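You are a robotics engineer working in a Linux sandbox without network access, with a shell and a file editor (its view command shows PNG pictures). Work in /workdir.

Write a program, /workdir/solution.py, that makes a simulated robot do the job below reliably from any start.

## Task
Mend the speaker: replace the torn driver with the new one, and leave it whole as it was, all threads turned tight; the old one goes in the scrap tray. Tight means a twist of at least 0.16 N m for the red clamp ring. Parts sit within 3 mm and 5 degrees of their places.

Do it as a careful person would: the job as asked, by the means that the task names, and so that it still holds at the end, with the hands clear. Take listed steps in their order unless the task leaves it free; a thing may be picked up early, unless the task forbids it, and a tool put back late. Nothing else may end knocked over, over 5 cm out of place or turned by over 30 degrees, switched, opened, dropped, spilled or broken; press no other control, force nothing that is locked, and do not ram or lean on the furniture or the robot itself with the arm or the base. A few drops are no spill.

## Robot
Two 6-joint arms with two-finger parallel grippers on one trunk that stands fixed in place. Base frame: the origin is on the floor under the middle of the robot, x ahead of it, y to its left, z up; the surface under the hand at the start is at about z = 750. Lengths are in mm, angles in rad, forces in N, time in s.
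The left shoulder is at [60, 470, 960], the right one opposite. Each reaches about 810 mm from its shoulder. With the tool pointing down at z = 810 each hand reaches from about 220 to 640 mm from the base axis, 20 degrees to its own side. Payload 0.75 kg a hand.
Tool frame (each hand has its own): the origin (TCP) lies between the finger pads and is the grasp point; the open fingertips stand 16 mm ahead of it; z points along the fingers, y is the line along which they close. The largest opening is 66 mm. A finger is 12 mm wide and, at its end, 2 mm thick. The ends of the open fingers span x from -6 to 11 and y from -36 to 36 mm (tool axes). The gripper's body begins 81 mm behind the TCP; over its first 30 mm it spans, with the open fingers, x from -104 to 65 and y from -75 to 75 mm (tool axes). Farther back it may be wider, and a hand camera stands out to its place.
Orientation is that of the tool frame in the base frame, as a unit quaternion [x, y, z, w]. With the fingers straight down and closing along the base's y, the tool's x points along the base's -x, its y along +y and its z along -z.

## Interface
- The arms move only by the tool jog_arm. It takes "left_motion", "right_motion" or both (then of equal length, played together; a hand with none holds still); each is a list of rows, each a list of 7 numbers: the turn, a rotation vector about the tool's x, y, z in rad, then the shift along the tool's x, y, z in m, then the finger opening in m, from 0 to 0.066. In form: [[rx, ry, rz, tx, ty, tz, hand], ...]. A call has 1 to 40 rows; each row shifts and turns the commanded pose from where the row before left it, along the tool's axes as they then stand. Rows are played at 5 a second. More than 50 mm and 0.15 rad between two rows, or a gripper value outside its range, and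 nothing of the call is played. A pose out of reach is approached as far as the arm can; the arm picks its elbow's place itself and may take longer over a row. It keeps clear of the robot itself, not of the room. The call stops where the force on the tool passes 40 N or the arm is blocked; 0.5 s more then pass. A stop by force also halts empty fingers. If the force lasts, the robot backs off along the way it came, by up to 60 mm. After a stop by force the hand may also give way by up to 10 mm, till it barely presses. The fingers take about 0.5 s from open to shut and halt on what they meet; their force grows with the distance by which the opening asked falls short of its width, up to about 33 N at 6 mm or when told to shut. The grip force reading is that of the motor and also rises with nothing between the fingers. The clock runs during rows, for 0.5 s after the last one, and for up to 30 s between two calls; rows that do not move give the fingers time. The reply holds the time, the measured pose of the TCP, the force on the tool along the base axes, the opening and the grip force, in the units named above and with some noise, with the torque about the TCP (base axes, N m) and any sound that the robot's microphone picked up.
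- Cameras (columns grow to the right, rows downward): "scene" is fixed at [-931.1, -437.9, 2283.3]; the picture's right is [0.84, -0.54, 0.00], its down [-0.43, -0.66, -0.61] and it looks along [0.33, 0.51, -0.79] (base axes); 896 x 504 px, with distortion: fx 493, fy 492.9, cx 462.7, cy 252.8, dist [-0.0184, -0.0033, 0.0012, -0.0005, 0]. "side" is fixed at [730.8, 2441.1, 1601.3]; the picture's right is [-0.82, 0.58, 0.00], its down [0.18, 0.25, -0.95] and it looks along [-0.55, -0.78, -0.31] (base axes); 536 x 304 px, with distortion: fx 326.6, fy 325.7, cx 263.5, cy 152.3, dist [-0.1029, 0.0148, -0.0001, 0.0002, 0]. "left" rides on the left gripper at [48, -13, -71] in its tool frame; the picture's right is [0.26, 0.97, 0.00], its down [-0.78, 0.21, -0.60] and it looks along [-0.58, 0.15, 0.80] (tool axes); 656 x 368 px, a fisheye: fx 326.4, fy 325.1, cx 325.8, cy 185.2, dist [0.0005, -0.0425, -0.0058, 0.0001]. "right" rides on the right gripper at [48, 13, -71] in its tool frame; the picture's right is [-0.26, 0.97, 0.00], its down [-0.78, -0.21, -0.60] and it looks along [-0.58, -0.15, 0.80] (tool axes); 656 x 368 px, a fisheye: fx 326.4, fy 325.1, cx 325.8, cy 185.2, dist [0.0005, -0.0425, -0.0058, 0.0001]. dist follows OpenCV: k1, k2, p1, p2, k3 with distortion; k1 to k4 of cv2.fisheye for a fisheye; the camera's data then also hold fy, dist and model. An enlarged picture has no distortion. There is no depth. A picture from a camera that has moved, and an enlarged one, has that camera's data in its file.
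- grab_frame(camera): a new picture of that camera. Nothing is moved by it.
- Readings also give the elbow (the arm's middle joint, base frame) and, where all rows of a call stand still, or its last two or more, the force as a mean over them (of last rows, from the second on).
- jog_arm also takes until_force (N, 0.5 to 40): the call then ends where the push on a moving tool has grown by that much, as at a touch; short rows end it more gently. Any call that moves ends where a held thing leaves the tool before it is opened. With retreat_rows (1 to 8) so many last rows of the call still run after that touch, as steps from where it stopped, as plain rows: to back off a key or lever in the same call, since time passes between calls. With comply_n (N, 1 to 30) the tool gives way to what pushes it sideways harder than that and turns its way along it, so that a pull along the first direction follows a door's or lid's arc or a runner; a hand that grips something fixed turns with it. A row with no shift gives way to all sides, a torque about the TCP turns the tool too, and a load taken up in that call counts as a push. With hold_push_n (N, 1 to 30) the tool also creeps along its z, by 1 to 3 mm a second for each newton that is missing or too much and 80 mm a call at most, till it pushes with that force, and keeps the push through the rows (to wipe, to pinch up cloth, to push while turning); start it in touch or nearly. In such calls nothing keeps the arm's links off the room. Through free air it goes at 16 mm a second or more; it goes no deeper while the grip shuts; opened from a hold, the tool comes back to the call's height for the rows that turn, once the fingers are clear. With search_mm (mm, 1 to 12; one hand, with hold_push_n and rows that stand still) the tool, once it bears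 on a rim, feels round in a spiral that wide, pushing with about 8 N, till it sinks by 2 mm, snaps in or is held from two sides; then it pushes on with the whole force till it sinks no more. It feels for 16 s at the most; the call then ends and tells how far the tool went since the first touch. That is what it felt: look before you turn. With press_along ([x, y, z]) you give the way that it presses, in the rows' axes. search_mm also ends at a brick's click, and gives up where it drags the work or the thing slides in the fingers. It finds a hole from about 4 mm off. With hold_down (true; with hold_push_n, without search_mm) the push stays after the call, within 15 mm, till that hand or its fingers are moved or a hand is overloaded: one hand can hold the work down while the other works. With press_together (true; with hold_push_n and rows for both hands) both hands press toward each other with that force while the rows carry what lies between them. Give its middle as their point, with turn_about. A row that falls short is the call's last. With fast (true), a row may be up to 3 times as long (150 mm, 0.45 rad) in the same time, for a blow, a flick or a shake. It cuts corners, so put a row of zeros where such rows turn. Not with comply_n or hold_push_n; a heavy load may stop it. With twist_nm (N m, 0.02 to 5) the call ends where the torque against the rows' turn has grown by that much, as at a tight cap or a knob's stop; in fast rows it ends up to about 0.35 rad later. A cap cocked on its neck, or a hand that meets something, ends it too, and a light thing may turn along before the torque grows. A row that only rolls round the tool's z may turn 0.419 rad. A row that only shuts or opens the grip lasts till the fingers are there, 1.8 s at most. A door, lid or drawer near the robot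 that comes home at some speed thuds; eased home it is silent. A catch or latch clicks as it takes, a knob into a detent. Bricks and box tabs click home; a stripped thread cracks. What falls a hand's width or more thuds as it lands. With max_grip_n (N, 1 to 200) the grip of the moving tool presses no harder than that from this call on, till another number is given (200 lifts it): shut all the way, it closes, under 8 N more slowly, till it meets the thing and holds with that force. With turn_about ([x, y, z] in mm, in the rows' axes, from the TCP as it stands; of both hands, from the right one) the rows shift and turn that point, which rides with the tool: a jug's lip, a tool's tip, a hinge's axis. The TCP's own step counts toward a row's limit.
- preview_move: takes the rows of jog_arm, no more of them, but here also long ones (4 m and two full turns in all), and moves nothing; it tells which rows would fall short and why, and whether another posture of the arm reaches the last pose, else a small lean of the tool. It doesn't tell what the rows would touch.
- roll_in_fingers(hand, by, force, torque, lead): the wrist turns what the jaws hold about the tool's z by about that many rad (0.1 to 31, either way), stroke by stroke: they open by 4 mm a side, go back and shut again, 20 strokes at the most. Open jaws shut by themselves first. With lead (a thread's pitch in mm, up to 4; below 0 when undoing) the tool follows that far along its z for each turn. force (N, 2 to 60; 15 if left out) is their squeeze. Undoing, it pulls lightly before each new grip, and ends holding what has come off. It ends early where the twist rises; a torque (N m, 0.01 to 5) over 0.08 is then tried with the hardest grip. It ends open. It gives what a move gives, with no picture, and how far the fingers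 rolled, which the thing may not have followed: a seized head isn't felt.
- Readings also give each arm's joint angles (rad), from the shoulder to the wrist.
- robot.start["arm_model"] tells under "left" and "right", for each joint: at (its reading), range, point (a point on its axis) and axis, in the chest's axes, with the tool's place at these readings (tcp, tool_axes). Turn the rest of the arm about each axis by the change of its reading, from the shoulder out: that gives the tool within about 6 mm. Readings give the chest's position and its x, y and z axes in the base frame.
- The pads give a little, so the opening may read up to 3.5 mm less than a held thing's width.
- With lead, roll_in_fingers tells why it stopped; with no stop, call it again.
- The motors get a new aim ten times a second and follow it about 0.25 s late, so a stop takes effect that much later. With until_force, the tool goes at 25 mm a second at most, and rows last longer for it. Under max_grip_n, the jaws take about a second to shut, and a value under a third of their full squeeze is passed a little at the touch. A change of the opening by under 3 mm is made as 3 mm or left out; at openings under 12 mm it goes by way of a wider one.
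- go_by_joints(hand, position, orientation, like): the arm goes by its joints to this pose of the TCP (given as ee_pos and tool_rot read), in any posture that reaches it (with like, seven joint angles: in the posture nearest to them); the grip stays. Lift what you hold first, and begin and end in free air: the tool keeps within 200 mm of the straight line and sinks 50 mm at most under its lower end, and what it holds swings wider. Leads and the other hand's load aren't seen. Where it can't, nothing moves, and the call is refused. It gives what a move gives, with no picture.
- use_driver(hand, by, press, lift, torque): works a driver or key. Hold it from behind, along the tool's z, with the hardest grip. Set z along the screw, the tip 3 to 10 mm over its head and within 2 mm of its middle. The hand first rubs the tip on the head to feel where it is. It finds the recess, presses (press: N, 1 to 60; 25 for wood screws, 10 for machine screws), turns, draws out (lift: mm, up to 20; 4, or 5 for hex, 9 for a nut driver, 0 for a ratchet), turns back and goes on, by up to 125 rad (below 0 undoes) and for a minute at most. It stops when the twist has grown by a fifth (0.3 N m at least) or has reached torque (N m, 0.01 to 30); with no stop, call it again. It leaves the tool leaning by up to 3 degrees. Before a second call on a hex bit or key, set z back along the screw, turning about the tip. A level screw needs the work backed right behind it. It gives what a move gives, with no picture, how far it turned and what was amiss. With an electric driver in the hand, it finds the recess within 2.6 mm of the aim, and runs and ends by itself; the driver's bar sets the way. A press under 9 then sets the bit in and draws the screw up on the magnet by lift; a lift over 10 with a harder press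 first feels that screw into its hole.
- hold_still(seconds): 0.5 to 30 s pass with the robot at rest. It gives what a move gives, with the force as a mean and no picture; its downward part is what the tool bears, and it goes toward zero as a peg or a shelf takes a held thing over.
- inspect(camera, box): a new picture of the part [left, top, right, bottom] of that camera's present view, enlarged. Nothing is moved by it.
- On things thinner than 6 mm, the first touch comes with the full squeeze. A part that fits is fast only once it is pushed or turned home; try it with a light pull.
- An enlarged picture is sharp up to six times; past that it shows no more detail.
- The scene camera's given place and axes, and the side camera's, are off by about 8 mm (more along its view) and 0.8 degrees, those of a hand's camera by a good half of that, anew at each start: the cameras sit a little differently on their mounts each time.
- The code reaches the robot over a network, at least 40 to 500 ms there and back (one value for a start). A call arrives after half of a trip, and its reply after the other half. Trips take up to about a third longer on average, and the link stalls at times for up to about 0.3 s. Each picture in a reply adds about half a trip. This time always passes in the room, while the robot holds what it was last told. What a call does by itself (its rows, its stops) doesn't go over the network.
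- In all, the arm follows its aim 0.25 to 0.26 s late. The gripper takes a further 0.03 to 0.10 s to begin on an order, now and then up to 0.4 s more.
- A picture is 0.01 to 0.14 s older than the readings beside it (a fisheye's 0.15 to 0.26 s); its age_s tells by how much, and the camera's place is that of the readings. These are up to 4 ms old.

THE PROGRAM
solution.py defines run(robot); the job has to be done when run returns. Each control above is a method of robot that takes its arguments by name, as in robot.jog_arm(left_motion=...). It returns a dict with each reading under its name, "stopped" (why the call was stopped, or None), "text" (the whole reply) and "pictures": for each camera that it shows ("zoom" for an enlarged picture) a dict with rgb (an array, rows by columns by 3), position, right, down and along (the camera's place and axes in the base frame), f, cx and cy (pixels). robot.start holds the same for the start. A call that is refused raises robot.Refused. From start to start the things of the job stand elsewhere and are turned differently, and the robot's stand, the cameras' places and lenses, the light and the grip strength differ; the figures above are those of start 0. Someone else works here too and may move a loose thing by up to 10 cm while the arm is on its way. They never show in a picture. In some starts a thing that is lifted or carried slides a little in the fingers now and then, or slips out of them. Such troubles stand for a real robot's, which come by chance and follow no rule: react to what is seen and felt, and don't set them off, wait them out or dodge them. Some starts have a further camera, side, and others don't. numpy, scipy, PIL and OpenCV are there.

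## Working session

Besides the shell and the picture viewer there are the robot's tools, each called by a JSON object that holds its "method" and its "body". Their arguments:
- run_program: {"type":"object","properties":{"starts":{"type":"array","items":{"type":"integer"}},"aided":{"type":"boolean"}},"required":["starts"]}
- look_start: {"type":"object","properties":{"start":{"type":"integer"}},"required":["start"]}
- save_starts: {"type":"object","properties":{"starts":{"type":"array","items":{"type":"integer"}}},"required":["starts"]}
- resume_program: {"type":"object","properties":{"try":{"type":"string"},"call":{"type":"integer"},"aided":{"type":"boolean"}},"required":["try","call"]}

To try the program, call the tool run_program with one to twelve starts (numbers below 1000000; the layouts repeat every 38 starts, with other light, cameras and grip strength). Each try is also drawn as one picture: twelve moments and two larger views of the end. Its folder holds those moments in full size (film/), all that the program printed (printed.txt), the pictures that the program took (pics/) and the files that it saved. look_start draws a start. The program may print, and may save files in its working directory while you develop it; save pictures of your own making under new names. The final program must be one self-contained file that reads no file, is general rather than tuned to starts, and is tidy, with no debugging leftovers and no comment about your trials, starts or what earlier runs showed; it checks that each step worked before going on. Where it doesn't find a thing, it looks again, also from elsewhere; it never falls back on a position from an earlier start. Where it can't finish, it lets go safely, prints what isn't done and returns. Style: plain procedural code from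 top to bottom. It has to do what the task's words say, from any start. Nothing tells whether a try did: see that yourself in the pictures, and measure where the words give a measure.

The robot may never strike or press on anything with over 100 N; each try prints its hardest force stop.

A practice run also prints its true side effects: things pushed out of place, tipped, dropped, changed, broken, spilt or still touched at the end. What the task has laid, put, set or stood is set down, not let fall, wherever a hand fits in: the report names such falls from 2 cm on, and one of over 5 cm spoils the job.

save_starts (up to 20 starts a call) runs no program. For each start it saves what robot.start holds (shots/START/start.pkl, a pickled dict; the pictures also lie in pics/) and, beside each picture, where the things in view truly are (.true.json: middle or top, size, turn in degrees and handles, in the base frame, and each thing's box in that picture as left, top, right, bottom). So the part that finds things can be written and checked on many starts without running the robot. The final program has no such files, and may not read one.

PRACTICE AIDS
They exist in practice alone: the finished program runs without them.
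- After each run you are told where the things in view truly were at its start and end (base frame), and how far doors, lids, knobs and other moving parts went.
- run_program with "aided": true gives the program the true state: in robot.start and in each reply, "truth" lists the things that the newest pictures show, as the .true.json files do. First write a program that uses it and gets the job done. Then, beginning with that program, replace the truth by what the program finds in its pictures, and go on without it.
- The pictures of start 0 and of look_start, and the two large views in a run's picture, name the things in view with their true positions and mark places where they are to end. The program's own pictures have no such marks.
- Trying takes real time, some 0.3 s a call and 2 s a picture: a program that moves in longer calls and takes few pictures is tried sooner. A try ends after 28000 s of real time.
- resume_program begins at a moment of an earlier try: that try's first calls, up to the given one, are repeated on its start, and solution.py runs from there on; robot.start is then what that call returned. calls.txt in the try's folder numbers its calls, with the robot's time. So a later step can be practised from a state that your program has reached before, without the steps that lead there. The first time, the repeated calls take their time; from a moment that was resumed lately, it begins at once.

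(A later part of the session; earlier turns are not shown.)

```bash
cd /workdir; grep -v -E "(jog_arm|grab_frame|go_by_joints)$" runs/062_start179/calls.txt | head; cat runs/062_start179/printed.txt; cat > tmp/inside.py <<'EOF'
import cv2,glob,json,numpy as np
tiles=[]
for d in sorted(glob.glob('/workdir/runs/060_start*'))+sorted(glob.glob('/workdir/runs/062_start*')):
    best=None
    for f in sorted(glob.glob(d+'/pics/*_left.png')+glob.glob(d+'/pics/*_right.png'))[::-1][:45]:
        im=cv2.imread(f); b,g,r=[cv2.GaussianBlur(c,(0,0),1).astype(float) for c in cv2.split(im)]
        yellow=((r>1.8*b+20)&(g>1.6*b+15)&(g>0.62*r)).astype(np.uint8); red=(r>2.0*g+10)&(r>2*b)
        n,lab,st,cen=cv2.connectedComponentsWithStats(yellow)
        for k in range(1,n):
            if st[k,4]<300: continue
            R=max(st[k,2],st[k,3])/2; x,y=cen[k]
            a=np.linspace(0,6.28,40); ok=0
            for m in (1.35,1.5,1.65,1.8):
                u=np.clip(x+m*R*np.cos(a),0,655).astype(int); v=np.clip(y+m*R*np.sin(a),0,367).astype(int)
                ok=max(ok,red[v,u].mean())
            if ok>0.6 and best is None: best=(im,int(x),int(y))
        if best: break
    if best:
        im,x,y=best; t=cv2.copyMakeBorder(im,110,110,110,110,cv2.BORDER_CONSTANT)[y:y+220,x:x+220].copy()
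    else: t=np.zeros((220,220,3),np.uint8)
    cv2.putText(t,d[-3:],(4,18),0,0.6,(255,255,255),2); tiles.append(t)
tiles+= [np.zeros((220,220,3),np.uint8)]*(24-len(tiles))
cv2.imwrite('/workdir/tmp/inside.png',np.vstack([np.hstack(tiles[i:i+6]) for i in range(0,24,6)]))
EOF
python tmp/inside.py
```

```text
Once more: the tray has moved
The speaker is mended.
```

View /workdir/tmp/inside.png

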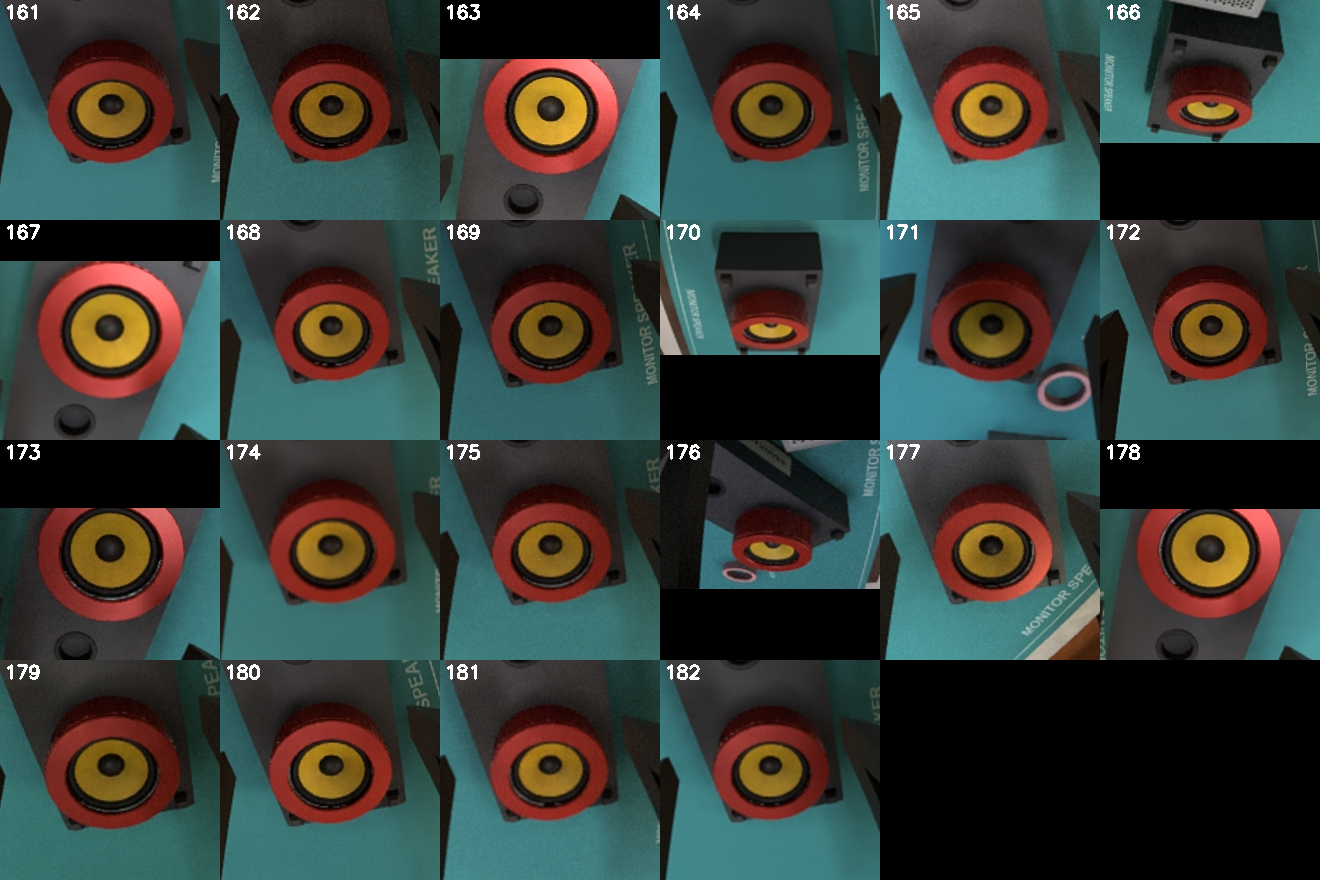

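View /workdir/runs/062_start179/film.png

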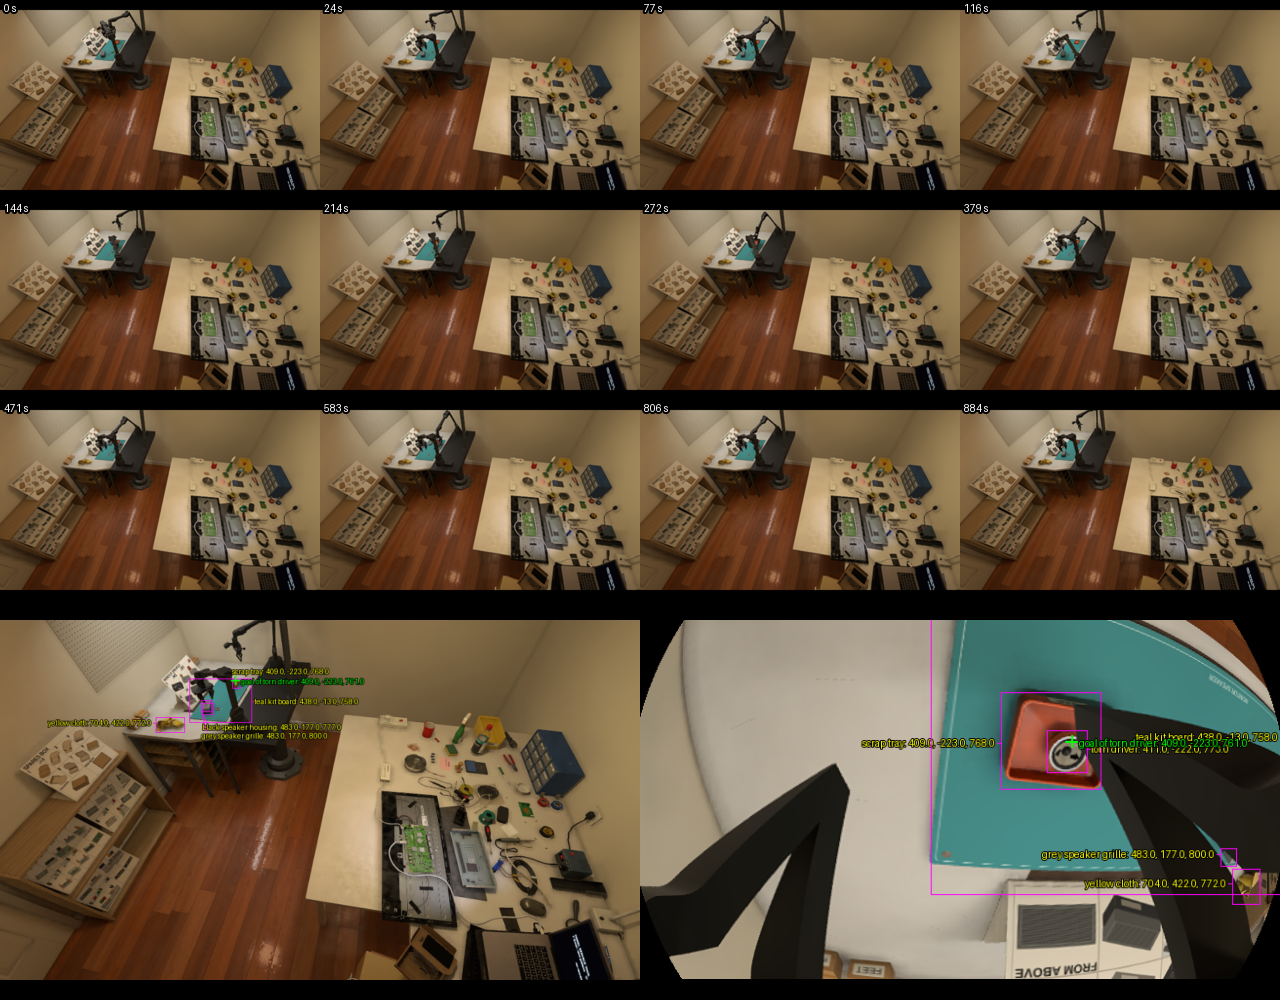

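```bash
cd /workdir; cmp solution.py runs/062_start182/solution.py && echo same-as-tested; python -m py_compile solution.py && echo compiles; grep -n -E "\bopen\(|pickle|truth|imwrite|imread|/workdir" solution.py; grep -n "print(" solution.py; cat runs/060_start*/printed.txt runs/062_start*/printed.txt | sort | uniq -c; grep -l slipped runs/060_start*/printed.txt runs/062_start*/printed.txt | wc -l
```

```text
same-as-tested
compiles
1302:def footprint(name, T, margin):
1338:        heights = np.maximum(heights, footprint(name, T, 2) * (put(T, corners(name))[:, 2].max() - MAT))
1464:        free[footprint(other, PLACE[other], 30)] = 0
1596:        if loose and (footprint(name, PLACE[name], margin) & footprint(other, T, 1)).any():
1716:        ROBOT["bare"] = ROBOT["bare"] & ~footprint(name, spot, 1)
2216:            print("Once more:", mishap)
2235:            print("Stopped: %s. Not done: %s." % (reason, ", ".join(list(steps)[k:])))
2239:                print("The hands are not clear: %s." % reason)
2241:    print("The speaker is mended.")
      3 Once more: the grip has loosened the grille
      3 Once more: the housing has moved
      2 Once more: the new driver has moved
      2 Once more: the new driver is not where it was
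      2 Once more: the new driver slipped out of the fingers
      2 Once more: the old driver slipped out of the fingers
      3 Once more: the ring slipped out of the fingers
      1 Once more: the tray has moved
     22 The speaker is mended.
5
```

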